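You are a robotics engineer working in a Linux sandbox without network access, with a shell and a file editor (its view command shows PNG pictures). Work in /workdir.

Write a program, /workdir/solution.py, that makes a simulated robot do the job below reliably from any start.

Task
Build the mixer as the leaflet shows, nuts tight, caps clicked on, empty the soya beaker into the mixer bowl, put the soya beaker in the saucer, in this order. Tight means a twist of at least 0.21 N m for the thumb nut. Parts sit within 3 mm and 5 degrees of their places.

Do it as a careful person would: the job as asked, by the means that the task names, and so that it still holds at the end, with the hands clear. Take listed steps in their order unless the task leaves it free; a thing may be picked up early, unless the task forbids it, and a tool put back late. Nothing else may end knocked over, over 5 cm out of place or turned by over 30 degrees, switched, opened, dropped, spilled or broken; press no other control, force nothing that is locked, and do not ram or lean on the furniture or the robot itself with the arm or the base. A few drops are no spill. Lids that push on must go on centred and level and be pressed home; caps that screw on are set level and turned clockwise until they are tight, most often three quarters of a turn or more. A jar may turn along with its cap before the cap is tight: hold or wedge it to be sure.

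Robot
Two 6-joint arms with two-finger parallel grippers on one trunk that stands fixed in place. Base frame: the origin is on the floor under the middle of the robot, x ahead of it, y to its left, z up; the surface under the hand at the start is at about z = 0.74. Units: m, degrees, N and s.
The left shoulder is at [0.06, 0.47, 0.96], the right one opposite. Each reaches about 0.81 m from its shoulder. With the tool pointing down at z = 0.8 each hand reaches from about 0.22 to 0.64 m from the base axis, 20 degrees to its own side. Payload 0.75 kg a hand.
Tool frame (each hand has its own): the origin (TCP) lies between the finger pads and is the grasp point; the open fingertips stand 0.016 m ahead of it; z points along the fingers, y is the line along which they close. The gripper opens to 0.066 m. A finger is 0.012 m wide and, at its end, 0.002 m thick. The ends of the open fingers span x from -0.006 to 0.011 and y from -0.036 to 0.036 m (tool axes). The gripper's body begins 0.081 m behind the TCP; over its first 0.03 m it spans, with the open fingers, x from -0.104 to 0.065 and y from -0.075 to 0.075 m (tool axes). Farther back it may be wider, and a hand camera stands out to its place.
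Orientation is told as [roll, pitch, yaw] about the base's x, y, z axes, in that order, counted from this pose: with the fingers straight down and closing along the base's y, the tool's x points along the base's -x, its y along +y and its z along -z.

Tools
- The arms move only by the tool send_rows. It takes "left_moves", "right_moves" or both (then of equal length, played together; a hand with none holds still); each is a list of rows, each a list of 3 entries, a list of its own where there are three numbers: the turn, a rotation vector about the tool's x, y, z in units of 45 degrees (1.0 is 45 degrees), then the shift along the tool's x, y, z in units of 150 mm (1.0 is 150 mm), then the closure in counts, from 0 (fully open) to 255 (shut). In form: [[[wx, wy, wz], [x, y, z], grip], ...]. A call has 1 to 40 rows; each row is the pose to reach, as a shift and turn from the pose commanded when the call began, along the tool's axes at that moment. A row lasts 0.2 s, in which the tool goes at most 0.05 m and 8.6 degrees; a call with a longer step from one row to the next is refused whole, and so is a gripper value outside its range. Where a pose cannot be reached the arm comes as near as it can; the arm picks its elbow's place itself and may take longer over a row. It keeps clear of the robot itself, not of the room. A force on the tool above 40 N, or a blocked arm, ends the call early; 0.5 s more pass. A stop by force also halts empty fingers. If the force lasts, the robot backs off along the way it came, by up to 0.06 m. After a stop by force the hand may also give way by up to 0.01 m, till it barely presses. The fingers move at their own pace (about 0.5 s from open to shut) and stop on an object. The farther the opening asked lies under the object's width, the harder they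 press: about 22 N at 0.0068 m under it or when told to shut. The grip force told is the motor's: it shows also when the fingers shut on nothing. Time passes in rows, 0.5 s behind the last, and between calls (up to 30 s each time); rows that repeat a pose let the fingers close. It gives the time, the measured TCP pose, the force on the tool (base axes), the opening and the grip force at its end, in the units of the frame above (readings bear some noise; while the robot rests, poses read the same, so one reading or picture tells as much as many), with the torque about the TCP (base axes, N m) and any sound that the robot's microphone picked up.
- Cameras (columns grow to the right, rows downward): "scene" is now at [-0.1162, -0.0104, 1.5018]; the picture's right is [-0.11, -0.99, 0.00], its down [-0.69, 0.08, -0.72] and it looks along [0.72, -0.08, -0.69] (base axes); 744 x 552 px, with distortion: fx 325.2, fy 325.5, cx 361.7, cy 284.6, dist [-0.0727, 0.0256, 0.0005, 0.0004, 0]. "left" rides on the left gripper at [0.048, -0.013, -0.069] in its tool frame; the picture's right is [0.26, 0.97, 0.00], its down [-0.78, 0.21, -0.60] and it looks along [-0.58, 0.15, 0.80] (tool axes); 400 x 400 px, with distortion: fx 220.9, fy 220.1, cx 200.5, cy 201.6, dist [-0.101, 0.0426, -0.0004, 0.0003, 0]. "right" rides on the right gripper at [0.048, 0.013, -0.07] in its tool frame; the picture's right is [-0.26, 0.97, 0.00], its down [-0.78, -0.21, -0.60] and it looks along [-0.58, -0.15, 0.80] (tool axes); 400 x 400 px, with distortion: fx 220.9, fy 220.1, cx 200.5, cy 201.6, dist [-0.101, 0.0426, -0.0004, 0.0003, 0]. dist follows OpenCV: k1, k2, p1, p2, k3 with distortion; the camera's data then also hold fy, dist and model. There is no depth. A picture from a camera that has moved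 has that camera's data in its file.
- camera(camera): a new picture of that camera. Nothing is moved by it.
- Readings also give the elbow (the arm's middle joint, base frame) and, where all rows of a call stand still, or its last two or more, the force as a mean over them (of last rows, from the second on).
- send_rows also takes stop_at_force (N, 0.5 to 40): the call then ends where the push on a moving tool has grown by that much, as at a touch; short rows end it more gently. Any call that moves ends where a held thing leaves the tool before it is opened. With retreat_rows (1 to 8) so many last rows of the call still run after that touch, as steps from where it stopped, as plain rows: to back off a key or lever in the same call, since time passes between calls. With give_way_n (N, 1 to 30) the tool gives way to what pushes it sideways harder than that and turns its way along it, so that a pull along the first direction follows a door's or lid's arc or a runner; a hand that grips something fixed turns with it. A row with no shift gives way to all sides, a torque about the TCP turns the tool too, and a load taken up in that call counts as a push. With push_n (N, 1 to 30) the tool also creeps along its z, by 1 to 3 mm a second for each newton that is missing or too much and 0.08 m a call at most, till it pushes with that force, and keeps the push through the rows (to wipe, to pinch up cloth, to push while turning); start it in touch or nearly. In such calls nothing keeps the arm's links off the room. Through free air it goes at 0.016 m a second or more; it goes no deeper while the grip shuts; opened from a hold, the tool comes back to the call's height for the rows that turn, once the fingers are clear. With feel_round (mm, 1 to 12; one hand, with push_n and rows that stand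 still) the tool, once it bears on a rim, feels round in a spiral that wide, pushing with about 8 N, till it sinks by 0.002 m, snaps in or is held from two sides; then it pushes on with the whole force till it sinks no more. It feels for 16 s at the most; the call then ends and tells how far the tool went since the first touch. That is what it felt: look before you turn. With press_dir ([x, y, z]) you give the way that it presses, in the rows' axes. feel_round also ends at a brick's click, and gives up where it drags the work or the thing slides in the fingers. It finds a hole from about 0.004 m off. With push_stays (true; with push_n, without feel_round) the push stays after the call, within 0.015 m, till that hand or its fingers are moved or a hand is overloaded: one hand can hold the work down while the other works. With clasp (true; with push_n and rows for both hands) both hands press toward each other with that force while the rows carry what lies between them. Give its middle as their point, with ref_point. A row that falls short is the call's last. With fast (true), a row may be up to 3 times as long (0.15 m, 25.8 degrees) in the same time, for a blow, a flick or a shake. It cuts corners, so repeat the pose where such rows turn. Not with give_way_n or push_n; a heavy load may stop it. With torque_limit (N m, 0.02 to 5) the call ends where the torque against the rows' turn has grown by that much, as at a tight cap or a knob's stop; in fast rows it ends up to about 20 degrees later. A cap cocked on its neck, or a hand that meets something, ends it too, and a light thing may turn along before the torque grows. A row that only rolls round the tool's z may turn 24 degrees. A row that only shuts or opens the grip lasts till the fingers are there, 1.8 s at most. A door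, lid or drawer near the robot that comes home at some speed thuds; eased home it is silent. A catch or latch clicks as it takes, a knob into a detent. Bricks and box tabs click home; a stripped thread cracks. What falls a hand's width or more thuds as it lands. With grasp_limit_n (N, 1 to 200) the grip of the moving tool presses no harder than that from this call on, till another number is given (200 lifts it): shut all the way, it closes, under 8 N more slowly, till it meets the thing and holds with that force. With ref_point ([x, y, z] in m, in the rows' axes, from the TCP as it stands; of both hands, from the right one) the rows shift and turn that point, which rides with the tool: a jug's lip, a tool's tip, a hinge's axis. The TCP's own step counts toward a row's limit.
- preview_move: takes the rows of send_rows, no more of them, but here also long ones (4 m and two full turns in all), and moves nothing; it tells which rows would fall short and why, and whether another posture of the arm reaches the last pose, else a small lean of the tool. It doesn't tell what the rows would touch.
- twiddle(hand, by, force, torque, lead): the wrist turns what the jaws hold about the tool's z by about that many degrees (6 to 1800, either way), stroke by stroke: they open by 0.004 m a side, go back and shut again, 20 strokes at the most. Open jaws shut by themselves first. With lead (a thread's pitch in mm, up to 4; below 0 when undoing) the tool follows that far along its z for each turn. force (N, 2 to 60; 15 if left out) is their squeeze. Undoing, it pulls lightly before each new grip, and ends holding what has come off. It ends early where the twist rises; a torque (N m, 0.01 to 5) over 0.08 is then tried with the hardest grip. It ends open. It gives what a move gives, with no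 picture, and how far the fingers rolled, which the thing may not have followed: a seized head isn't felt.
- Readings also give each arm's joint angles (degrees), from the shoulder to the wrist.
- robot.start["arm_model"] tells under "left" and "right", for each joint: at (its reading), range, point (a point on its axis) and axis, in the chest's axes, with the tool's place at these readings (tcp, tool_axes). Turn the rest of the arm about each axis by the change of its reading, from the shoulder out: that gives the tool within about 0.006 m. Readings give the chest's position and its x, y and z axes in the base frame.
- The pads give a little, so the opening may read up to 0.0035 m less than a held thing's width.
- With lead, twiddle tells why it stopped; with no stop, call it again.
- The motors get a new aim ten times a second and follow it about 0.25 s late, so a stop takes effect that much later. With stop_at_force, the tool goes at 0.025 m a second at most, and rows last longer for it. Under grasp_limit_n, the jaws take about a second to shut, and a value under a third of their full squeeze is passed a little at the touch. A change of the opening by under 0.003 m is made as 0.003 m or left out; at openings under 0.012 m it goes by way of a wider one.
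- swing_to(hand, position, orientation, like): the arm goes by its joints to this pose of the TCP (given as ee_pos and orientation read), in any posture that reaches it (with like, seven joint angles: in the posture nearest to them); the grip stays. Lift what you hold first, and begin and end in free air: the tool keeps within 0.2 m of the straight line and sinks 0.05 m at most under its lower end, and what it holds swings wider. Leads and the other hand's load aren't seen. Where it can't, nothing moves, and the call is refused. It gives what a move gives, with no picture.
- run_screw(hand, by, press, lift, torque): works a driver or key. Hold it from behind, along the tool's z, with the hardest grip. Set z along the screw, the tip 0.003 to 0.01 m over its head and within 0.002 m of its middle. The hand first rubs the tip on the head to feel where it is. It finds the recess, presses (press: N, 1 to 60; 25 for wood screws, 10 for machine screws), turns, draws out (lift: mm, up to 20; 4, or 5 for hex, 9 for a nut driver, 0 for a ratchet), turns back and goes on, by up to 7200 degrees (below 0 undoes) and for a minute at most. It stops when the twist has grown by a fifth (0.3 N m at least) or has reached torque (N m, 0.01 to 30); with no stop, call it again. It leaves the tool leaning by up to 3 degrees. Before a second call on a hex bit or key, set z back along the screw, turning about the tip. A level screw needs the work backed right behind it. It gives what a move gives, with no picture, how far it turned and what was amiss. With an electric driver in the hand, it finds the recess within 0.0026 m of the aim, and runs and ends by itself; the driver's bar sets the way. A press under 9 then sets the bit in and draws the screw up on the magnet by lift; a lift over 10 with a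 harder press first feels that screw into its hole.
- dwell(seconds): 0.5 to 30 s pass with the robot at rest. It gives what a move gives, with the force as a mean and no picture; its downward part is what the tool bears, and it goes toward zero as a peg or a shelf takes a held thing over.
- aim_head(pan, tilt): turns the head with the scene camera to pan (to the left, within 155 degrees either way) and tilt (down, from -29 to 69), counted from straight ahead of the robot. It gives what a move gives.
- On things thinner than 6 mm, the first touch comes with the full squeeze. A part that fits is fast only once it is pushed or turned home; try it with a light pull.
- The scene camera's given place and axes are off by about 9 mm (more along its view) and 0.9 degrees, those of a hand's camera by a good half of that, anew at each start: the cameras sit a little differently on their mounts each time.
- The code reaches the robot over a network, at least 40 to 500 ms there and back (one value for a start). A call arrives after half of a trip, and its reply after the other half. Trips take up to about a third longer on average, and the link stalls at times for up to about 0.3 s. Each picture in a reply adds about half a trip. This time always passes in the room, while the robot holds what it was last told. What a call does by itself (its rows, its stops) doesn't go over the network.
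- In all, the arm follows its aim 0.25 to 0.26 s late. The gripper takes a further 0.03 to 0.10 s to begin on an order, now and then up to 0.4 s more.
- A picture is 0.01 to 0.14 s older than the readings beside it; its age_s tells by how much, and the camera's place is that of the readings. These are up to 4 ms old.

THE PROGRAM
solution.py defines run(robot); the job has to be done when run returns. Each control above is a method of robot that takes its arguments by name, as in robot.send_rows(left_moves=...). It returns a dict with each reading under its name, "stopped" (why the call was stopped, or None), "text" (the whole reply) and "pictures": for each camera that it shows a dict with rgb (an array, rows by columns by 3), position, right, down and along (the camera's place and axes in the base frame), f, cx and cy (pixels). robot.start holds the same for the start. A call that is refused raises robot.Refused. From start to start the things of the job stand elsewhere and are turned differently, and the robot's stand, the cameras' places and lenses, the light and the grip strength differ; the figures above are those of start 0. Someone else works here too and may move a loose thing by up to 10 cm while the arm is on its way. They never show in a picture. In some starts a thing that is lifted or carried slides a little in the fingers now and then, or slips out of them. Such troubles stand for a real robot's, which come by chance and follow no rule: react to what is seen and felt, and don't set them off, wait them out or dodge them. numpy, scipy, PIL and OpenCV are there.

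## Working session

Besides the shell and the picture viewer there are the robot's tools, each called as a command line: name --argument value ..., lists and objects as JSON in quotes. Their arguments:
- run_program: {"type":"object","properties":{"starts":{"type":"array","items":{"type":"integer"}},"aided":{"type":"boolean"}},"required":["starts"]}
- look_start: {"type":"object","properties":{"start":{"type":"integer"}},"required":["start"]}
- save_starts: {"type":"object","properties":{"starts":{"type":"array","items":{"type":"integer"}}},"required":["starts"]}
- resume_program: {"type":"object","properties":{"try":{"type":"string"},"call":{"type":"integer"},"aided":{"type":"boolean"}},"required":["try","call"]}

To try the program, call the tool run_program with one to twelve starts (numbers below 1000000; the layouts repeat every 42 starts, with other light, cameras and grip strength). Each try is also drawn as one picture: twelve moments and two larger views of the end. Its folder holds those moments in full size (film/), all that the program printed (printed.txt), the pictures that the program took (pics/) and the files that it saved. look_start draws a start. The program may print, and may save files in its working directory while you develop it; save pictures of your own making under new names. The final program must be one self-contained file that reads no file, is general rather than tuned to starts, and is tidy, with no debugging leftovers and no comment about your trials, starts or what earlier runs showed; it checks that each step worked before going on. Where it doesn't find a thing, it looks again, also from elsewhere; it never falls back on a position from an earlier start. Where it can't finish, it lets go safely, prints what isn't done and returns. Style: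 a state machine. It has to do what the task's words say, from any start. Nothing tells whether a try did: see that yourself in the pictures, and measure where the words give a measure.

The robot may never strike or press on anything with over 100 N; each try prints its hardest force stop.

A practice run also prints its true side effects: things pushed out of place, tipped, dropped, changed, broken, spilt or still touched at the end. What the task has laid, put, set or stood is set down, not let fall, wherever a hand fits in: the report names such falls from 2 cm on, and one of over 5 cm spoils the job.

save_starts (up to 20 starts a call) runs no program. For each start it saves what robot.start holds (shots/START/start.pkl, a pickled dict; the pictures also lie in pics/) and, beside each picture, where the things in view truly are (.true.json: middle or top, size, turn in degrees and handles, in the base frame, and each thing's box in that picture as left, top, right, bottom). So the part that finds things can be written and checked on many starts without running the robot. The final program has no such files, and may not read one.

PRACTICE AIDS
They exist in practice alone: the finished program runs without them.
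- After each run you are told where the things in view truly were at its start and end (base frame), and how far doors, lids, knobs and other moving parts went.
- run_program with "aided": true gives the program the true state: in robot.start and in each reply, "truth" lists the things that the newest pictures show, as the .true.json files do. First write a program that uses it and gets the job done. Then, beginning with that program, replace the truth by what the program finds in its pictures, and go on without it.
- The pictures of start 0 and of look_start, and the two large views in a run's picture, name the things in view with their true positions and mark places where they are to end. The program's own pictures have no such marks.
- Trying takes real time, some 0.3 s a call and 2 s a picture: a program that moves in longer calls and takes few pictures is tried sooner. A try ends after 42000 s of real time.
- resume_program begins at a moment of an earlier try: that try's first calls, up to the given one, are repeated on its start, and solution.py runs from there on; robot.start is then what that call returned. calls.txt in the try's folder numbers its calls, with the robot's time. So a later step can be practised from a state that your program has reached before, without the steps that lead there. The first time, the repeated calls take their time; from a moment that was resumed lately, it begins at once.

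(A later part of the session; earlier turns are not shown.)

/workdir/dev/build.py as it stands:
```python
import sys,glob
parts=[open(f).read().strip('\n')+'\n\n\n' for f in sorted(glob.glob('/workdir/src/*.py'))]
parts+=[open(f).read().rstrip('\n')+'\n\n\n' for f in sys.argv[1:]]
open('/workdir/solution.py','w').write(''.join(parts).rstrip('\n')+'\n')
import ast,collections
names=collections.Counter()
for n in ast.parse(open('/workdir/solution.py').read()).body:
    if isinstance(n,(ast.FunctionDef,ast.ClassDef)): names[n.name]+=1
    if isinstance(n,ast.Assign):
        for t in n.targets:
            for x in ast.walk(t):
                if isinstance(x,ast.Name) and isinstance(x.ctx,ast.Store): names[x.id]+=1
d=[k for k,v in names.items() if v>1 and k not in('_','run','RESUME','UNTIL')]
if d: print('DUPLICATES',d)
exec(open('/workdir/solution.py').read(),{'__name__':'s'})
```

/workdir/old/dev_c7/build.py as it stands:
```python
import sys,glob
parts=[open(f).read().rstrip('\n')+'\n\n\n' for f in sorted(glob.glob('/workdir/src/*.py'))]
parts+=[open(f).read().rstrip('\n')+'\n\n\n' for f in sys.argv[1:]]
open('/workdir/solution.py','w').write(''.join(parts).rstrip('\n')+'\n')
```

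```bash
cd /workdir && ls && cat dev/x.py && wc -l src/*.py
```

```text
bak_src_087
dev
dry.sh
dryall.sh
dv.py
fall.sh
final_088.py
lg.py
m.py
mont.py
old
pics
pk.py
plot.py
reach.py
runs
shots
sm.py
solution.py
src
start0
stats.py
t1.py
t10.py
t11.py
t12.py
t13.py
t14.py
t15.py
t16.py
t17.py
t18.py
t19.py
t2.py
t20.py
t21.py
t22.py
t23.py
t24.py
t25.py
t26.py
t27.py
t28.py
t29.py
t3.py
t30.py
t31.py
t32.py
t33.py
t34.py
t35.py
t36.py
t37.py
t38.py
t39.py
t4.py
t40.py
t41.py
t42.py
t43.py
t44.py
t45.py
t46.py
t47.py
t48.py
t49.py
t5.py
t50.py
t51.py
t52.py
t53.py
t54.py
t55.py
t56.py
t57.py
t58.py
t59.py
t6.py
t60.py
t61.py
t62.py
t63.py
t64.py
t65.py
t66.py
t67.py
t68.py
t7.py
t8.py
t9.py
tab.py
tr.py
v
FELLED=set()
def UNTIL(job,state):
    name=job.step.name if state.__name__=='fetch' else 'beaker' if state.__name__=='check_beaker' else None
    if name in('paddle','crank','beaker') and name not in FELLED:
        FELLED.add(name); t=job.world[name]; rm=job.world.room_map(t); h=job.nearest_hand(t.middle); rng=np.random.default_rng(SPY.n)
        sp=[(c+3*rng.random(),A) for R in t.kind.falls for yaw in ALL_ROUND for c,T in free_spots(t,rot_z(yaw*DEG)@R,rm,h.shoulder,6) for A in t.kind.alike(T)]
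        plan=plan_carry([h],t,t.pose,[T for c,T in sp],LIFT,lambda _:np.array([c for c,T in sp]),rough=True)
        log('PROBE lay',name,bool(plan))
        try: job.stage(t,plan)
        except Setback as e: log('PROBE SETBACK',e); job.recover()
        t.lose(); t.stubborn=0
        for k in range(5):
            if job.lost: s=job.seek(); s.__name__=='survey' and s()
        log('PROBE found',t.known,t.pose[:3,2],t.middle*1e3)
   124 src/a_geom.py
   176 src/b_shape.py
   241 src/c_picture.py
   206 src/d_parts.py
    86 src/e_estimator.py
   309 src/f_arm.py
   213 src/g_sight.py
   108 src/h_world.py
   221 src/h_x_find.py
   267 src/i_hand.py
   306 src/j_carry.py
   339 src/k_seat.py
   210 src/l_walk.py
    98 src/m_pour.py
   519 src/z_job.py
  3423 total
```

```bash
cd /workdir && cat src/z_job.py
```

```text
# ---------------------------------------------------------------------------
# The job, as a state machine
# ---------------------------------------------------------------------------

# The leaflet's steps: the part, its parent, and in mm its x and z on that and its Seat's three heights.
LEAFLET = [
    ("bowl", "stand", 0, 14, 6, 6, 1.5),
    ("paddle", "bowl", 0, 4, 16, 16, 1.5),
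    ("sleeve", "stand", POST_X, 14, 123, 123, 1.5),
    ("sleeve", "stand", -POST_X, 14, 123, 123, 1.5),
    ("bridge", "stand", 0, 109, 28, 44, 1.5),
    ("bush", "bridge", 0, 0, 42, 42, 1.5),
    ("nut", "stand", POST_X, 119, 18, 18, 9),
    ("nut", "stand", -POST_X, 119, 18, 18, 9),
    ("crank", "paddle", 0, 111, 22, 22, 3.5),
    ("crank cap", "crank", CRANK_PIN_X, 12, 22, 22, 9),
    ("shaft cap", "paddle", 0, 122, 11, 11, 7),
]
SURVEY = {"left": [(0.34, 0.28), (0.58, 0.28), (0.52, 0.04), (0.34, 0.06)],
          "right": [(0.34, -0.52), (0.6, -0.5), (0.62, -0.27), (0.58, -0.05), (0.34, -0.04), (0.36, -0.27)]}
MOST_SETBACKS = 14
MOST_SEARCHES = 4
CHECKS = 3


class Step:
    """One part to fit, and how far that has got."""

    def __init__(self, world, name, parent, x, z, *heights):
        self.name, self.presses = name, 0
        self.seat = Seat(world[parent], pose(p=(x * MM, 0, z * MM)), *np.array(heights) * MM)
        self.undo()

    @property
    def miss(self):
        return (self.thing.local - self.seat.local)[:3, 3]

    def undo(self):
        self.thing, self.checks, self.seated, self.done = None, 0, False, False

    def confirm(self, shift, tilt):
        """The part sits in its seat, with so many millimetres and degrees of play."""
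        self.thing.home = self.seat.local[:3, 3]
        self.seated, self.done = True, self.seat.proud < 5 * MM
        lift = self.seat.proud if self.done else np.inf
        self.thing.play = np.array([shift * MM, shift * MM, lift, tilt * DEG, tilt * DEG, np.inf])

    def guide_by(self, other, drop):
        """From now on the part is kept in line by that of another step, so far above it."""
        self.thing.attach(other.thing)
        self.seat = self.seat._replace(parent=other.thing, local=pose(p=-UP * drop))
        self.confirm(0.4, 0.2)


class Job:
    """Each state is a method that returns the next one."""

    def __init__(self, robot):
        self.world = World()
        self.troubles = Setback, robot.Refused, ValueError, IndexError  # the last two: a search has run dry
        self.hands = self.left, self.right = [Hand(robot, self.world, side) for side in ("left", "right")]
        self.left.other, self.right.other = self.right, self.left
        self.stand, self.beaker, self.saucer = (self.world[name] for name in ("stand", "beaker", "saucer"))
        self.steps = [Step(self.world, *entry) for entry in LEAFLET]
        self.building_place, self.plan, self.doubts = None, None, []
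        self.gathered = self.stand_placed = self.room_made = False
        self.poured = self.emptied = self.beaker_placed = self.inspected = False
        self.setbacks, self.searches, self.stagings, self.pourings = Counter(), Counter(), Counter(), Counter()
        self.surveys = 0

    def run(self):
        state = self.wake
        while state:
            try:
                state = state()
            except self.troubles as setback:
                print("Setback:", setback)
                self.setbacks[self.left_to_do()[:1]] += 1
                state = self.recover if self.setbacks[self.left_to_do()[:1]] < MOST_SETBACKS else self.give_up

    # What is known

    @property
    def step(self):
        return next((step for step in self.steps if not step.done), None)

    @property
    def lost(self):
        return [thing for thing in self.world.things if thing.loose and (not thing.known or thing.missed > 1)
                and self.searches[thing] < MOST_SEARCHES]

    def left_to_do(self):
        tasks = [("fit the " + step.name, step.done) for step in self.steps]
        tasks += [("empty the beaker", self.emptied), ("put the beaker in the saucer", self.beaker_placed)]
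        return tuple(task for task, done in tasks if not done)

    def nearest_hand(self, point):
        return self.left if point[1] > 0.04 else self.right

    def over_mixer(self, thing):
        return plate_distance(self.stand.pose, thing.middle) == 0

    def destination(self, thing):
        """Where a thing is to go once the stand is at the building place."""
        step = next((step for step in self.steps if step.name == thing.name and not step.thing), None)
        if thing is self.stand:
            return self.building_place
        if thing is self.beaker:
            return raised(self.saucer.pose, SAUCER_FLOOR)
        return self.destination(step.seat.parent) @ step.seat.local if step else thing.pose

    def targets(self, step):
        """The poses that will do for a step's part. The crank is to lie along the bridge."""
        seated = step.seat.parent.pose @ step.seat.local
        if step.name != "crank":
            return KINDS[step.name].alike(seated)
        return [T for T in KINDS["paddle"].alike(seated) if abs(T[:3, 0] @ self.stand.pose[:3, 0]) > 0.7]

    # States

    def wake(self):
        for hand in self.hands:
            hand.wake()
        return self.survey

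    def choose(self):
        step = self.step
        if self.lost:
            return self.seek
        if not all(thing.known for thing in self.world.things if thing.name not in ("board", "leaflet")):
            return self.give_up
        if not self.gathered:
            return self.gather
        if not self.stand_placed:
            return self.walk_stand
        if not self.room_made:
            return self.make_room
        if step and step.checks:
            return self.check_seat
        if step:
            return self.fetch if not step.seated else self.tighten_nut if step.name == "nut" else self.press_cap
        if not self.emptied:
            return self.check_beaker if self.poured else self.empty_beaker
        return self.place_beaker if not self.beaker_placed else self.inspect if not self.inspected else self.finish

    def survey(self):
        """Looks over the whole table, from other places each time, and finds what isn't known."""
        views, shift = [], rot_z(2.4 * self.surveys)[:, 0] * 0.05 * bool(self.surveys)
        self.surveys += 1
        for hand in sorted(self.hands, key=lambda hand: hand.parked):
            for xy in SURVEY[hand.side]:
                with contextlib.suppress(NoViewpoint):
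                    views.append(hand.peer(np.r_[xy, TABLE_Z] + shift, 0.36, unit(6 * shift - UP), high=True))
        for thing in self.lost:
            if thing.name == "bowl" and self.surveys == 1:
                measure_table(self.world, views)
            self.searches[thing] = 0 if find(thing, views, most=4 + 4 * self.surveys) else self.searches[thing] + 1
        return self.choose

    def seek(self):
        """Looks for a lost thing round about where it was; after that, everywhere."""
        thing = self.lost[0]
        if self.searches[thing] == (0 if self.over_mixer(thing) else 2) and self.found_on_mixer(thing):
            return self.choose
        if self.searches[thing]:
            return self.survey
        self.searches[thing], thing.known, views = 1, False, []
        point = np.r_[thing.middle[:2], TABLE_Z]
        for offset in ((0, 0, 0), (-0.05, 0.06, 0), (-0.05, -0.06, 0)):
            with contextlib.suppress(NoViewpoint):
                views.append(self.nearest_hand(point).peer(point + offset, 0.32, high=True))
        if views and find(thing, views, 0.65):
            self.searches[thing] = 0
        return self.choose

    def gather(self):
        """Drags in the parts that lie where neither hand can take them."""
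        self.world.blocked = []
        for thing in self.world.standing():
            if thing.kind.pinches and remoteness(self.hands, thing.middle) > 0.02:
                self.examine(thing)
                if not plan_carry(self.hands, thing, thing.pose, [thing.pose], LIFT, rough=True):
                    if self.drag_in(thing):
                        return self.choose
                    if thing.middle[0] > 0.5 and self.stagings[self.stand] < 8:
                        self.world.blocked.append(thing)
        self.gathered = True
        return self.choose

    def walk_stand(self):
        """Clears the stand's way and swings it on by one pull, till it stands well for the work."""
        self.building_place = self.stand.pose
        self.world.reserved = [(MIXER, self.building_place)]
        self.stagings[self.stand] += 1
        tried = set()
        for _, swings, in_the_way in plan_walks(self.hands, self.stand):
            if not swings or self.stagings[self.stand] > 30:
                self.stand_placed, self.world.blocked = not self.world.blocked, []
                self.gathered = not self.stand_placed
                return self.choose
            attempt = *swings[0][:3], *in_the_way
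            pulling = attempt not in tried and plan_pull(self.hands, self.stand, swings[0], *in_the_way)
            tried.add(attempt)
            if pulling:
                break
        else:
            raise Setback("the stand can't be drawn nearer")
        self.building_place = pose_at(swings[-1].places[-1])
        self.world.reserved = [(MIXER, self.building_place)]
        cramped = [] if in_the_way or self.world.blocked else self.cramped()
        cramped = [thing for thing in cramped if self.stagings[thing] < 3]
        self.world.reserved += [(self.stand.shape, pose_at(place)) for swing in swings for place in swing.places[::2]]
        if in_the_way:
            self.stage_any(in_the_way)
        elif not self.stage_some(cramped):
            hand, grasp = pulling
            self.gathered = not self.world.blocked
            pull(hand, self.stand, swings[0], grasp)
            hand.look(self.stand)
            hand.peer(self.stand.middle, 0.3, wanted=[self.stand])
        return self.choose

    def make_room(self):
        """Moves away the parts that the finished mixer would put out of reach."""
        self.room_made = not self.stage_some([thing for thing in self.cramped() if self.stagings[thing] < 5])
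        return self.choose

    def fetch(self):
        """Picks up the next part, or first moves it to where that is easier."""
        step = self.step
        things = [step.thing] if step.thing else [thing for thing in self.world.all(step.name) if thing.loose]
        thing = min(things, key=lambda thing: (self.stagings[thing], norm(thing.middle - self.right.shoulder)))
        self.examine(thing)
        targets, rise = self.targets(step), step.seat.rise + 0.02
        plan = plan_carry(self.hands, thing, thing.pose, targets, rise)
        if thing.loose and (not plan or plan.cost > 6 and self.stagings[thing] < 2):
            staging = plan_staging(self.hands, thing, self.right, targets, rise)
            if staging and (not plan or staging.cost + 2.5 < plan.cost):
                self.stage(thing, staging)
                return self.choose
        if not plan:
            if not thing.loose:
                raise NoWay("the %s can't be taken off the mixer" % thing.name)
            if not self.drag_in(thing):
                self.clear_round(thing)
            return self.choose
        self.plan, step.checks = plan, CHECKS * (not thing.loose)
        (pick_up if thing.loose else take_hold)(thing, plan)
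        step.undo()
        return self.fit

    def fit(self):
        """Brings the held part down to its seat and lets it go there."""
        step, hand = self.step, self.plan.hand
        fitting = Fitting(hand, step.seat, self.plan)
        self.left.clicked = self.right.clicked = False
        if not fitting.engaged:
            fitting.approach()
            if not fitting.find_way_in():
                raise Setback("the %s does not find its way in" % step.name)
        fitting.work_down()
        if norm(fitting.place[:2]) > 10 * MM:
            raise Setback("the %s went down beside its seat" % step.name)
        if step.name == "crank":
            fitting.turn_along(self.stand)
        step.thing, step.checks = hand.held, CHECKS
        fitting.let_go()
        return self.check_seat

    def check_seat(self):
        """Makes sure by eye that the part sits where it belongs."""
        step = self.step
        step.checks -= 1
        if not self.shows(step.thing, 25 * (CHECKS - 1 - step.checks)):
            if not step.checks:
                step.thing.lose()
                step.undo()
            raise Setback("the %s does not show in its place" % step.name)
        step.checks = 0
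        if not -8 * MM < step.miss[2] < step.seat.proud + 1.5 * MM or norm(step.miss[:2]) > 4 * MM:
            raise Setback("the %s is not home" % step.name)
        step.confirm(2 if step.name == "bowl" else 1.2, 10 if step.name == "crank" else 1.2)
        if step.name == "bush":
            next(other for other in self.steps if other.name == "paddle").guide_by(step, 91 * MM)
        return self.choose

    def tighten_nut(self):
        step = self.step
        step.seated = step.done = Tightening(self.right, step.thing, step.seat).run()
        if not step.done:
            raise Setback("the nut did not get tight")
        return self.choose

    def press_cap(self):
        step = self.step
        step.checks = CHECKS
        shows = press(self.right, step.thing)
        step.checks = 0
        step.presses += 1
        self.world["crank"].loosen(variances([0, 0, 1], [4, 4, 0]))
        step.done = any(hand.clicked for hand in self.hands) or step.presses > 2 and bool(shows) and step.miss[2] < MM
        if not step.done:
            step.seated = step.presses % 3 > 0
            raise Setback("the %s did not click" % step.name)
        return self.choose

    def empty_beaker(self):
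        """Pours with the hand that has tried least often, if need be after a handover by way of the table."""
        beaker, options = self.beaker, []
        if beaker.fallen:
            self.doubts.append("the beaker has fallen over, and its beans may be spilt")
            return self.give_up
        for hand in (self.right, self.left):
            targets, extra = pouring_starts(hand, beaker, self.stand)
            if targets:
                plan = plan_carry([hand], beaker, beaker.pose, targets, 0.0, extra)
                options.append(((self.pourings[hand], plan.cost if plan else HOPELESS), hand, plan, targets, extra))
        if not options:
            raise NoWay("neither hand can pour into the bowl")
        _, hand, plan, targets, extra = min(options, key=first)
        if not plan:
            staging = plan_staging(self.hands, beaker, hand, targets, 0.0, extra)
            self.pourings[hand] += not staging or self.stagings[beaker] > 4
            self.stage(beaker, staging)
            return self.choose
        origin, support = beaker.pose, self.saucer if self.beaker_placed else None
        tool_axes = (origin @ plan.grasp.held)[:3, :3]
        pick_up(beaker, plan)
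        self.pourings[hand] += 1
        self.beaker_placed = False
        pour(hand, self.stand)
        self.poured = True
        set_down(hand, origin, tool_axes, support)
        beaker.failed.append(tool_axes)  # beans that are wedged come out when it is tipped another way
        return self.check_beaker

    def check_beaker(self):
        """Looks into the beaker from above."""
        beaker = self.beaker
        view = self.nearest_hand(beaker.middle).peer(apply(beaker.pose, UP * LIP[2]), 0.17, wanted=[beaker])
        if beaker.missed:
            raise Setback("the beaker is not where it was set down")
        beans = shows_beans(view, beaker)
        self.poured = self.emptied = not beans
        if beans:
            raise Setback("there are still beans in the beaker")
        if beans is None and self.beaker_placed:
            self.doubts.append("the beaker's floor can't be seen")
        return self.choose

    def place_beaker(self):
        """Stands the beaker in the middle of the saucer."""
        beaker, saucer, hand = self.beaker, self.saucer, self.left
        self.examine(beaker)
        targets = beaker.kind.alike(raised(saucer.pose, SAUCER_FLOOR))
        plan = not beaker.fallen and plan_carry([hand], beaker, beaker.pose, targets, LIFT)
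        if not plan:
            self.stage(beaker, plan_staging(self.hands, beaker, hand, targets, LIFT))
            return self.choose
        pick_up(beaker, plan)
        set_down(hand, plan.target, (plan.target @ plan.grasp.held)[:3, :3], saucer)
        hand.peer(beaker.middle, 0.2, wanted=[beaker, saucer])
        if beaker.missed or saucer.missed or norm((beaker.pose - saucer.pose)[:2, 3]) > 0.01:
            raise Setback("the beaker does not stand in the saucer")
        self.beaker_placed = True
        return self.check_beaker

    def inspect(self):
        """A last look at the whole mixer."""
        self.inspected = True
        for step in self.steps:
            if step.name != "bush" and not self.shows(step.thing) or norm(step.miss) > 3 * MM:
                self.doubts.append("the %s may not sit as it should" % step.name)
        return self.choose

    def recover(self):
        """Gets the hands free and empty again."""
        for hand in self.hands:
            if not hand.parked:
                hand.relax()
                if hand.held:
                    self.unload(hand)
                else:
                    hand.set_grip(max(hand.gap, 0.02), 2)
                    hand.withdraw()
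        return self.choose

    def give_up(self):
        for hand in self.hands:
            with contextlib.suppress(*self.troubles):
                if hand.held:
                    self.unload(hand)
        return self.finish()

    def finish(self):
        for hand in self.hands:
            with contextlib.suppress(*self.troubles):
                hand.park()
        print("Not done: " + ", ".join(self.left_to_do()) if self.left_to_do() else "The job is done.")
        for doubt in self.doubts:
            print("In doubt:", doubt)

    # Actions that several states share

    def examine(self, thing):
        """Looks from close by at a thing that may have toppled, from above and toward one of its ends;
        once more if its ends turn out to be elsewhere."""
        kind, on_peg = thing.kind, thing.name == "sleeve" and thing.pose[2, 2] > 0.9
        doubtful = thing.loose and (kind.topples and not on_peg or kind.falls and thing.upset)
        for _ in range(2):
            if thing.examined or not doubtful:
                break
            hand = self.nearest_hand(thing.middle)
            outward = unit((thing.middle - hand.shoulder) * [1, 1, 0])
            axis = thing.pose[:3, 2] * np.sign(thing.pose[:3, 2] @ outward) if abs(thing.pose[2, 2]) < 0.5 else outward
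            thing.known = False
            views = [hand.peer(thing.middle, 0.135 + thing.shape.radius, sight) for sight in (-UP, unit(axis - UP))]
            if kind.topples:
                make_out(thing, views)
            else:
                thing.examined = find(thing, views, places=[thing.middle[:2]])
            if not thing.known:
                raise Setback("the %s is not where it was seen" % thing.name)

    def shows(self, thing, side=0):
        """Looks at a part on the mixer from up to three sides. True as soon as it shows."""
        hand = self.nearest_hand(thing.middle)
        outward = unit((thing.middle - hand.shoulder) * [1, 1, 0])
        for turn in (side, side + 50, side - 50):
            with contextlib.suppress(NoViewpoint):
                hand.peer(thing.middle, 0.14 + thing.shape.radius, unit(rot_z(turn * DEG) @ outward - 0.8 * UP))
                if hand.look(thing.parent, thing) or hand.seen[thing]:
                    return True
        return False

    def found_on_mixer(self, thing):
        """Looks whether a lost part that was being fitted has stayed on the mixer."""
        step, thing.known = self.step, False
        if step and step.name == thing.name and not step.thing and self.stand_placed:
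            point = apply(step.seat.parent.pose @ step.seat.local, thing.shape.centre)
            outward = unit((point - self.right.shoulder) * [1, 1, 0])
            with contextlib.suppress(NoViewpoint):
                views = [self.right.peer(point, 0.15 + thing.shape.radius, unit(rot_z(turn) @ outward - 1.2 * UP))
                         for turn in (-40 * DEG, 40 * DEG)]
                if find_caught(thing, step.seat, views):
                    self.searches[thing], step.thing, step.checks = 0, thing, CHECKS
        return thing.known

    def cramped(self):
        """The parts that could not be taken once the mixer stands at the building place."""
        for thing in self.world.standing():
            near = plate_distance(self.building_place, thing.middle) < 0.16 + thing.shape.radius
            if near and thing.kind.pinches and thing.name not in ("bowl", "paddle"):
                self.examine(thing)
                plan = plan_carry(self.hands, thing, thing.pose, [thing.pose], LIFT, rough=True, foresee=True)
                if not plan or plan.opening - plan.grasp.pinch.width < 7 * MM:
                    yield thing

    def stage_some(self, things):
        """Like stage_any, but tells whether it worked."""
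        with contextlib.suppress(NoWay):
            return bool(things) and not self.stage_any(things)

    def stage(self, thing, plan):
        self.stagings[thing] += 1
        if not plan or self.stagings[thing] > 8:
            raise NoWay("there is no handier place for the %s" % thing.name)
        pick_up(thing, plan)
        set_down(plan.hand, plan.target, (plan.target @ plan.grasp.held)[:3, :3])

    def stage_any(self, things):
        """Moves the first of the things that can be taken to a handier place."""
        for thing in things:
            self.examine(thing)
            finisher = self.left if thing.name in ("bowl", "beaker") else self.right
            targets = thing.kind.alike(self.destination(thing))
            plan = plan_staging(self.hands, thing, finisher, targets, LIFT)
            if plan and plan.hand is not finisher and plan.cost > HOPELESS - 5 and not self.stand_placed:
                self.world.reserved = []  # the other hand will take it on before the stand comes
                plan = plan_staging(self.hands, thing, finisher, targets, LIFT)
            thing.stubborn += 1 if plan else 3
            if plan:
                self.stage(thing, plan)
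            if plan or self.drag_in(thing):
                return
        raise NoWay("the %s can't be moved" % things[0].name)

    def drag_in(self, thing):
        """Drags a remote thing to where it is easier to take, if that can be done."""
        plan = thing.loose and not thing.kind.vessel and self.stagings[thing] < 8 and plan_drag(self.hands, thing)
        if plan:
            self.stagings[thing] += 1
            drag(thing, plan)
        return bool(plan)

    def clear_round(self, thing):
        """Moves a neighbour away from a thing that the fingers can't get at."""
        back = inv(thing.pose)
        gaps = {other: thing.shape.distance(apply(back @ other.pose, other.shape.cloud), 0.15)
                for other in self.world.standing(thing) if other.loose and other.kind.pinches}
        near = [other for other in gaps if gaps[other] < 0.15]
        near.sort(key=lambda other: gaps[other] + 0.03 * self.stagings[other])
        if not near:
            raise NoWay("the %s can't be taken" % thing.name)
        self.world.reserved.append((ELBOW_ROOM, pose_at(np.r_[thing.middle[:2], 0])))
        self.stage_any(near)

    def unload(self, hand):
        """Lifts what a hand holds clear of the mixer and sets it on the table."""
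        thing = hand.held
        hand.lift(max(TABLE_Z + 0.16 - thing.pose[2, 3], 0.01) if self.over_mixer(thing) else 0.02)
        hand.check()
        hand.look(thing)
        put_aside(hand)
        thing.examined = False


def run(robot):
    Job(robot).run()
```

```bash
cd /workdir && python dev/build.py dev/aid.py dev/x.py && tail -20 solution.py | head -5 && pgrep -af python | head
```

```text
                job.setbacks[job.left_to_do()[:1]]+=1; state=job.recover if job.setbacks[job.left_to_do()[:1]]<min(MOST_SETBACKS,8) else job.give_up
    except Exception: log(traceback.format_exc()); print('CRASH')
    pickle.dump(LOOKLOG,open('looks.pkl','wb'))
    log('stand',place_of(job.stand.pose)*[1e3,1e3,57.3],'t %.0f'%SPY.t,'setbacks',sum(job.setbacks.values()),'mem',__import__('resource').getrusage(0).ru_maxrss//1024)
```

run_program --starts '[315,310,313]' --aided true

```text
start 315: the program ran to its end; ended at 3223 s after 1530 calls; force stops 0; side effects: none; picture: runs/089_start315/film.png
truly, at the start (base frame, m): mixer stand middle [0.571, -0.005, 0.808], turned 93.0 degrees; mixer bowl middle [0.584, 0.357, 0.776], turned -177.0 degrees; mixer paddle middle [0.573, -0.337, 0.807], turned 150.0 degrees; mixer bridge middle [0.348, -0.078, 0.745], turned -90.0 degrees; long sleeve middle [0.415, -0.286, 0.795], turned -90.0 degrees; long sleeve middle [0.414, -0.346, 0.795], turned -90.0 degrees; shaft bush middle [0.413, -0.075, 0.75], turned 68.0 degrees; mixer crank middle [0.545, -0.521, 0.757], turned -157.0 degrees; thumb nut middle [0.473, -0.21, 0.747], turned -83.0 degrees; thumb nut middle [0.394, -0.391, 0.755], turned 70.0 degrees; shaft cap middle [0.415, -0.57, 0.748], turned -33.0 degrees; crank cap middle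 [0.364, -0.527, 0.751], turned 107.0 degrees; soya beaker middle [0.418, 0.177, 0.783], turned -99.0 degrees; saucer top [0.424, 0.317, 0.744], turned 176.0 degrees; saucer middle [0.424, 0.317, 0.746], turned 176.0 degrees
truly, at the end (base frame, m): mixer stand middle [0.449, -0.123, 0.808], turned 136.0 degrees; mixer bowl middle [0.447, -0.123, 0.79], turned 65.0 degrees; mixer paddle middle [0.447, -0.123, 0.825], turned 132.0 degrees; mixer bridge middle [0.449, -0.123, 0.854], turned -44.0 degrees; long sleeve middle [0.36, -0.035, 0.801], turned -66.0 degrees; long sleeve middle [0.538, -0.21, 0.801], turned -66.0 degrees; shaft bush middle [0.448, -0.123, 0.859], turned 82.0 degrees; mixer crank middle [0.471, -0.148, 0.885], turned -47.0 degrees; thumb nut middle [0.36, -0.035, 0.866], turned -63.0 degrees; thumb nut middle [0.538, -0.21, 0.866], turned 86.0 degrees; shaft cap middle [0.448, -0.123, 0.889], turned 25.0 degrees; crank cap middle [0.495, -0.174, 0.898], turned 140.0 degrees; soya beaker middle [0.427, 0.317, 0.787], turned -74.0 degrees; saucer top [0.424, 0.317, 0.744], turned 176.0 degrees; peg board middle [0.384, -0.362, 0.753], turned -90.0 degrees; saucer middle [0.424, 0.317, 0.746], turned 176.0 degrees
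The job is done.

start 310: the program ran to its end; ended at 3457 s after 1471 calls; force stops 0; side effects: none; picture: runs/089_start310/film.png
truly, at the start (base frame, m): mixer stand middle [0.501, -0.026, 0.808], turned -85.0 degrees; mixer bowl middle [0.586, 0.319, 0.776], turned -98.0 degrees; mixer paddle middle [0.658, -0.299, 0.807], turned 58.0 degrees; mixer bridge middle [0.348, -0.049, 0.745], turned -91.0 degrees; long sleeve middle [0.41, -0.295, 0.795], turned -84.0 degrees; long sleeve middle [0.415, -0.355, 0.795], turned -84.0 degrees; shaft bush middle [0.427, -0.22, 0.75], turned -145.0 degrees; mixer crank middle [0.67, -0.061, 0.757], turned 82.0 degrees; thumb nut middle [0.502, -0.496, 0.747], turned 38.0 degrees; thumb nut middle [0.323, -0.131, 0.749], turned 90.0 degrees; shaft cap middle [0.534, -0.23, 0.748], turned 78.0 degrees; crank cap middle [0.436, -0.55, 0.751], turned -149.0 degrees; soya beaker middle [0.356, 0.167, 0.783], turned -118.0 degrees; saucer top [0.368, 0.333, 0.744], turned -81.0 degrees; saucer middle [0.368, 0.333, 0.746], turned -81.0 degrees
truly, at the end (base frame, m): mixer stand middle [0.443, -0.126, 0.808], turned -51.0 degrees; mixer bowl middle [0.444, -0.127, 0.79], turned 151.0 degrees; mixer paddle middle [0.443, -0.127, 0.825], turned 129.0 degrees; mixer bridge middle [0.443, -0.127, 0.854], turned -51.0 degrees; long sleeve middle [0.521, -0.224, 0.801], turned -90.0 degrees; long sleeve middle [0.364, -0.029, 0.801], turned -40.0 degrees; mixer crank middle [0.42, -0.1, 0.885], turned 129.0 degrees; thumb nut middle [0.364, -0.029, 0.866], turned 79.0 degrees; thumb nut middle [0.521, -0.224, 0.866], turned 29.0 degrees; shaft cap middle [0.441, -0.126, 0.89], turned 89.0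 degrees; crank cap middle [0.397, -0.072, 0.897], turned -70.0 degrees; soya beaker middle [0.37, 0.333, 0.787], turned -147.0 degrees; saucer top [0.368, 0.333, 0.744], turned -81.0 degrees; peg board middle [0.389, -0.372, 0.753], turned -85.0 degrees; saucer middle [0.368, 0.333, 0.746], turned -81.0 degrees
The job is done.

start 313: the program ran to its end; ended at 2227 s after 1040 calls; force stops 0; side effects: none; picture: runs/089_start313/film.png
truly, at the start (base frame, m): mixer stand middle [0.474, -0.086, 0.808], turned 172.0 degrees; mixer bowl middle [0.485, 0.165, 0.776], turned 48.0 degrees; mixer paddle middle [0.595, -0.303, 0.807], turned -90.0 degrees; mixer bridge middle [0.257, -0.054, 0.745], turned -79.0 degrees; long sleeve middle [0.318, -0.278, 0.795], turned -73.0 degrees; long sleeve middle [0.336, -0.335, 0.795], turned -73.0 degrees; shaft bush middle [0.435, -0.494, 0.75], turned -52.0 degrees; mixer crank middle [0.507, -0.449, 0.757], turned -108.0 degrees; thumb nut middle [0.272, -0.386, 0.755], turned 103.0 degrees; thumb nut middle [0.467, -0.238, 0.747], turned 83.0 degrees; shaft cap middle [0.452, -0.417, 0.748], turned -88.0 degrees; crank cap middle [0.352, -0.244, 0.755], turned -32.0 degrees; soya beaker middle [0.294, 0.141, 0.783], turned -90.0 degrees; saucer top [0.315, 0.362, 0.744], turned -74.0 degrees; peg board middle [0.313, -0.358, 0.753], turned -73.0 degrees; saucer middle [0.315, 0.362, 0.746], turned -74.0 degrees
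truly, at the end (base frame, m): mixer stand middle [0.43, -0.138, 0.808], turned 136.0 degrees; mixer bowl middle [0.431, -0.138, 0.79], turned -42.0 degrees; mixer paddle middle [0.43, -0.139, 0.825], turned -45.0 degrees; mixer bridge middle [0.43, -0.139, 0.854], turned 136.0 degrees; long sleeve middle [0.52, -0.225, 0.801], turned -85.0 degrees; long sleeve middle [0.34, -0.052, 0.801], turned -42.0 degrees; shaft bush middle [0.429, -0.139, 0.859], turned -10.0 degrees; mixer crank middle [0.454, -0.163, 0.885], turned -43.0 degrees; thumb nut middle [0.34, -0.051, 0.866], turned 107.0 degrees; thumb nut middle [0.519, -0.225, 0.866], turned 57.0 degrees; shaft cap middle [0.429, -0.14, 0.89], turned -59.0 degrees; crank cap middle [0.481, -0.188, 0.898], turned -57.0 degrees; soya beaker middle [0.316, 0.362, 0.787], turned -115.0 degrees; saucer top [0.315, 0.362, 0.744], turned -74.0 degrees; peg board middle [0.314, -0.358, 0.753], turned -73.0 degrees; saucer middle [0.315, 0.362, 0.746], turned -74.0 degrees
The job is done.
```

```bash
cd /workdir && grep "SETBACK\|setbacks\|!!\|Error\|PROBE" runs/089_start*/dev.log | cut -c10-220
```

```text
start310/dev.log:  603 PROBE lay paddle False
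start310/dev.log:  603 PROBE SETBACK there is no handier place for the paddle
start310/dev.log:  612 PROBE found True [-0.  0.  1.] [ 666.5 -291.4  806.4]
start310/dev.log: 1123 PROBE lay crank False
start310/dev.log: 1123 PROBE SETBACK there is no handier place for the crank
start310/dev.log: 1133 PROBE found True [ 0. -0.  1.] [ 503.6 -396.7  757. ]
start310/dev.log: 1363 PROBE lay beaker True
start310/dev.log: 1389 PROBE found True [-0.7 -0.7  0. ] [488.2 279.3 765.8]
start310/dev.log: 1471 stand [ 448.9 -122.2  129.5] t 3457 setbacks 0 mem 321
start313/dev.log:  224 PROBE lay paddle False
start313/dev.log:  224 PROBE SETBACK there is no handier place for the paddle
start313/dev.log:  233 PROBE found True [-0. -0.  1.] [ 588.5 -308.3  806.5]
start313/dev.log:  713 PROBE lay crank True
start313/dev.log:  738 PROBE found True [ 0.3  1.  -0. ] [ 463.7 -563.7  750.6]
start313/dev.log:  933 PROBE lay beaker True
start313/dev.log:  958 PROBE found True [-0.7 -0.7  0. ] [408.  224.7 765.8]
start313/dev.log: 1040 stand [ 422.3 -141.2  135.5] t 2227 setbacks 0 mem 324
start315/dev.log:   42 SETBACK the bridge is not where it was seen walk_stand/stage_any/stage/pick_up/take_hold/reach_for/confirm
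start315/dev.log:  196    !! row 4 (left hand): the held thing left the tool; the commanded pose is now the 
start315/dev.log:  276 SETBACK the stand is not where it was seen walk_stand/pull/reach_for_post
start315/dev.log:  371 SETBACK the stand is not where it was seen walk_stand/pull/reach_for_post
start315/dev.log:  468    !! row 4 (right hand): the held thing left the tool; the commanded pose is now the
start315/dev.log:  585 SETBACK no clear way for the left hand fit/approach/travel
start315/dev.log:  631 PROBE lay paddle False
start315/dev.log:  631 PROBE SETBACK there is no handier place for the paddle
start315/dev.log:  641 PROBE found True [-0. -0.  1.] [ 524.2 -348.7  806.5]
start315/dev.log: 1178 PROBE lay crank True
start315/dev.log: 1206 PROBE found True [ 0.  1. -0.] [ 512.4 -503.8  750.6]
start315/dev.log: 1423 PROBE lay beaker True
start315/dev.log: 1447 PROBE found True [-1.  0.  0.] [382.7 193.9 765.8]
start315/dev.log: 1530 stand [ 452.4 -120.6  -44.5] t 3223 setbacks 4 mem 311
```

```bash
cd /workdir && python lg.py 089_start315 560 630 | cut -c1-200; cat lg.py
```

```text
560  7 bear, last  [-2.9 -3. 0.] at [366.3 -41.6 780.5] read [19.4 12.1 -3.7] gap 8.1
569 pull right -1.0 24 [497.9 -89.9 -67.8] want [454.9 -119.1 -43.8] guess [457.2 -125. -43.]
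573 == walk_stand (fit the bowl) t 1288 [452.6 -121. -44.4]
573 == gather (fit the bowl) t 1288
573 == make_room (fit the bowl) t 1288
573 == fetch (fit the bowl) t 1288
573 pick bowl left cost 0.5 lean 0 w 2 [586.2 358.4 776.3] -> [452.6 -121. 754.1]
583 gap 2.9 in hand [-7.4 3.6 -3.7] turn [-3.8 -1.1 3.4]
583 == fit (fit the bowl) t 1311
585 SETBACK no clear way for the left hand fit/approach/travel
585 == recover (fit the bowl) t 1320
597 == fetch (fit the bowl) t 1344
597 pick bowl left cost 0.5 lean 0 w 2 [524.7 163.1 776.2] -> [452.9 -120.8 754.3]
606 gap 3.6 in hand [0.3 1.6 -0.3] turn [-2. -1.8 -1.6]
606 == fit (fit the bowl) t 1357
614  2 pecks, last  off [0. 0.] rim 6.0 yaw 0.0 at [-1. -2.1 -3.1]
626 let go at [-1. -1.9 -4.1] seen True [-0. 0.8 -1.1]
626 == check_seat (fit the bowl) t 1394
"""lg.py run [from [to]] : compact log"""
import sys,re
L=open(f'runs/{sys.argv[1]}/dev.log').read().splitlines(); a=int(sys.argv[2]) if len(sys.argv)>2 else 0; b=int(sys.argv[3]) if len(sys.argv)>3 else 1e9
full=len(sys.argv)>4; out=[]; run=[]
def flush():
    global run
    if run:
        k=run[0][1]
        if k=='stroke': out.append(f'{run[0][0]}  strokes '+' '.join('/'.join(x[2].split()[2:5:2]) for x in run))
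        elif k=='peck': out.append(f'{run[0][0]}  {len(run)} pecks, last '+run[-1][2].split('peck')[1])
        else: out.append(f'{run[0][0]}  {len(run)} {k}, last '+run[-1][2].split(k)[1])
    run=[]
for l in L:
    m=re.match(r'\s*(\d+)\s+(\S+)',l)
    if not m: out.append(l); continue
    n,k=int(m[1]),m[2]
    if not a<=n<=b or "{'stops so far'" in l and l.count(':')==1: continue
    l=re.sub(r'\s+',' ',l).strip().replace('[ ','[').replace(' ]',']')
    if k in('stroke','peck','bear','rattle') and not full:
        if run and run[0][1]!=k: flush()
        run.append((n,k,l)); continue
    flush(); out.append(l[:150])
flush(); print('\n'.join(out))
```

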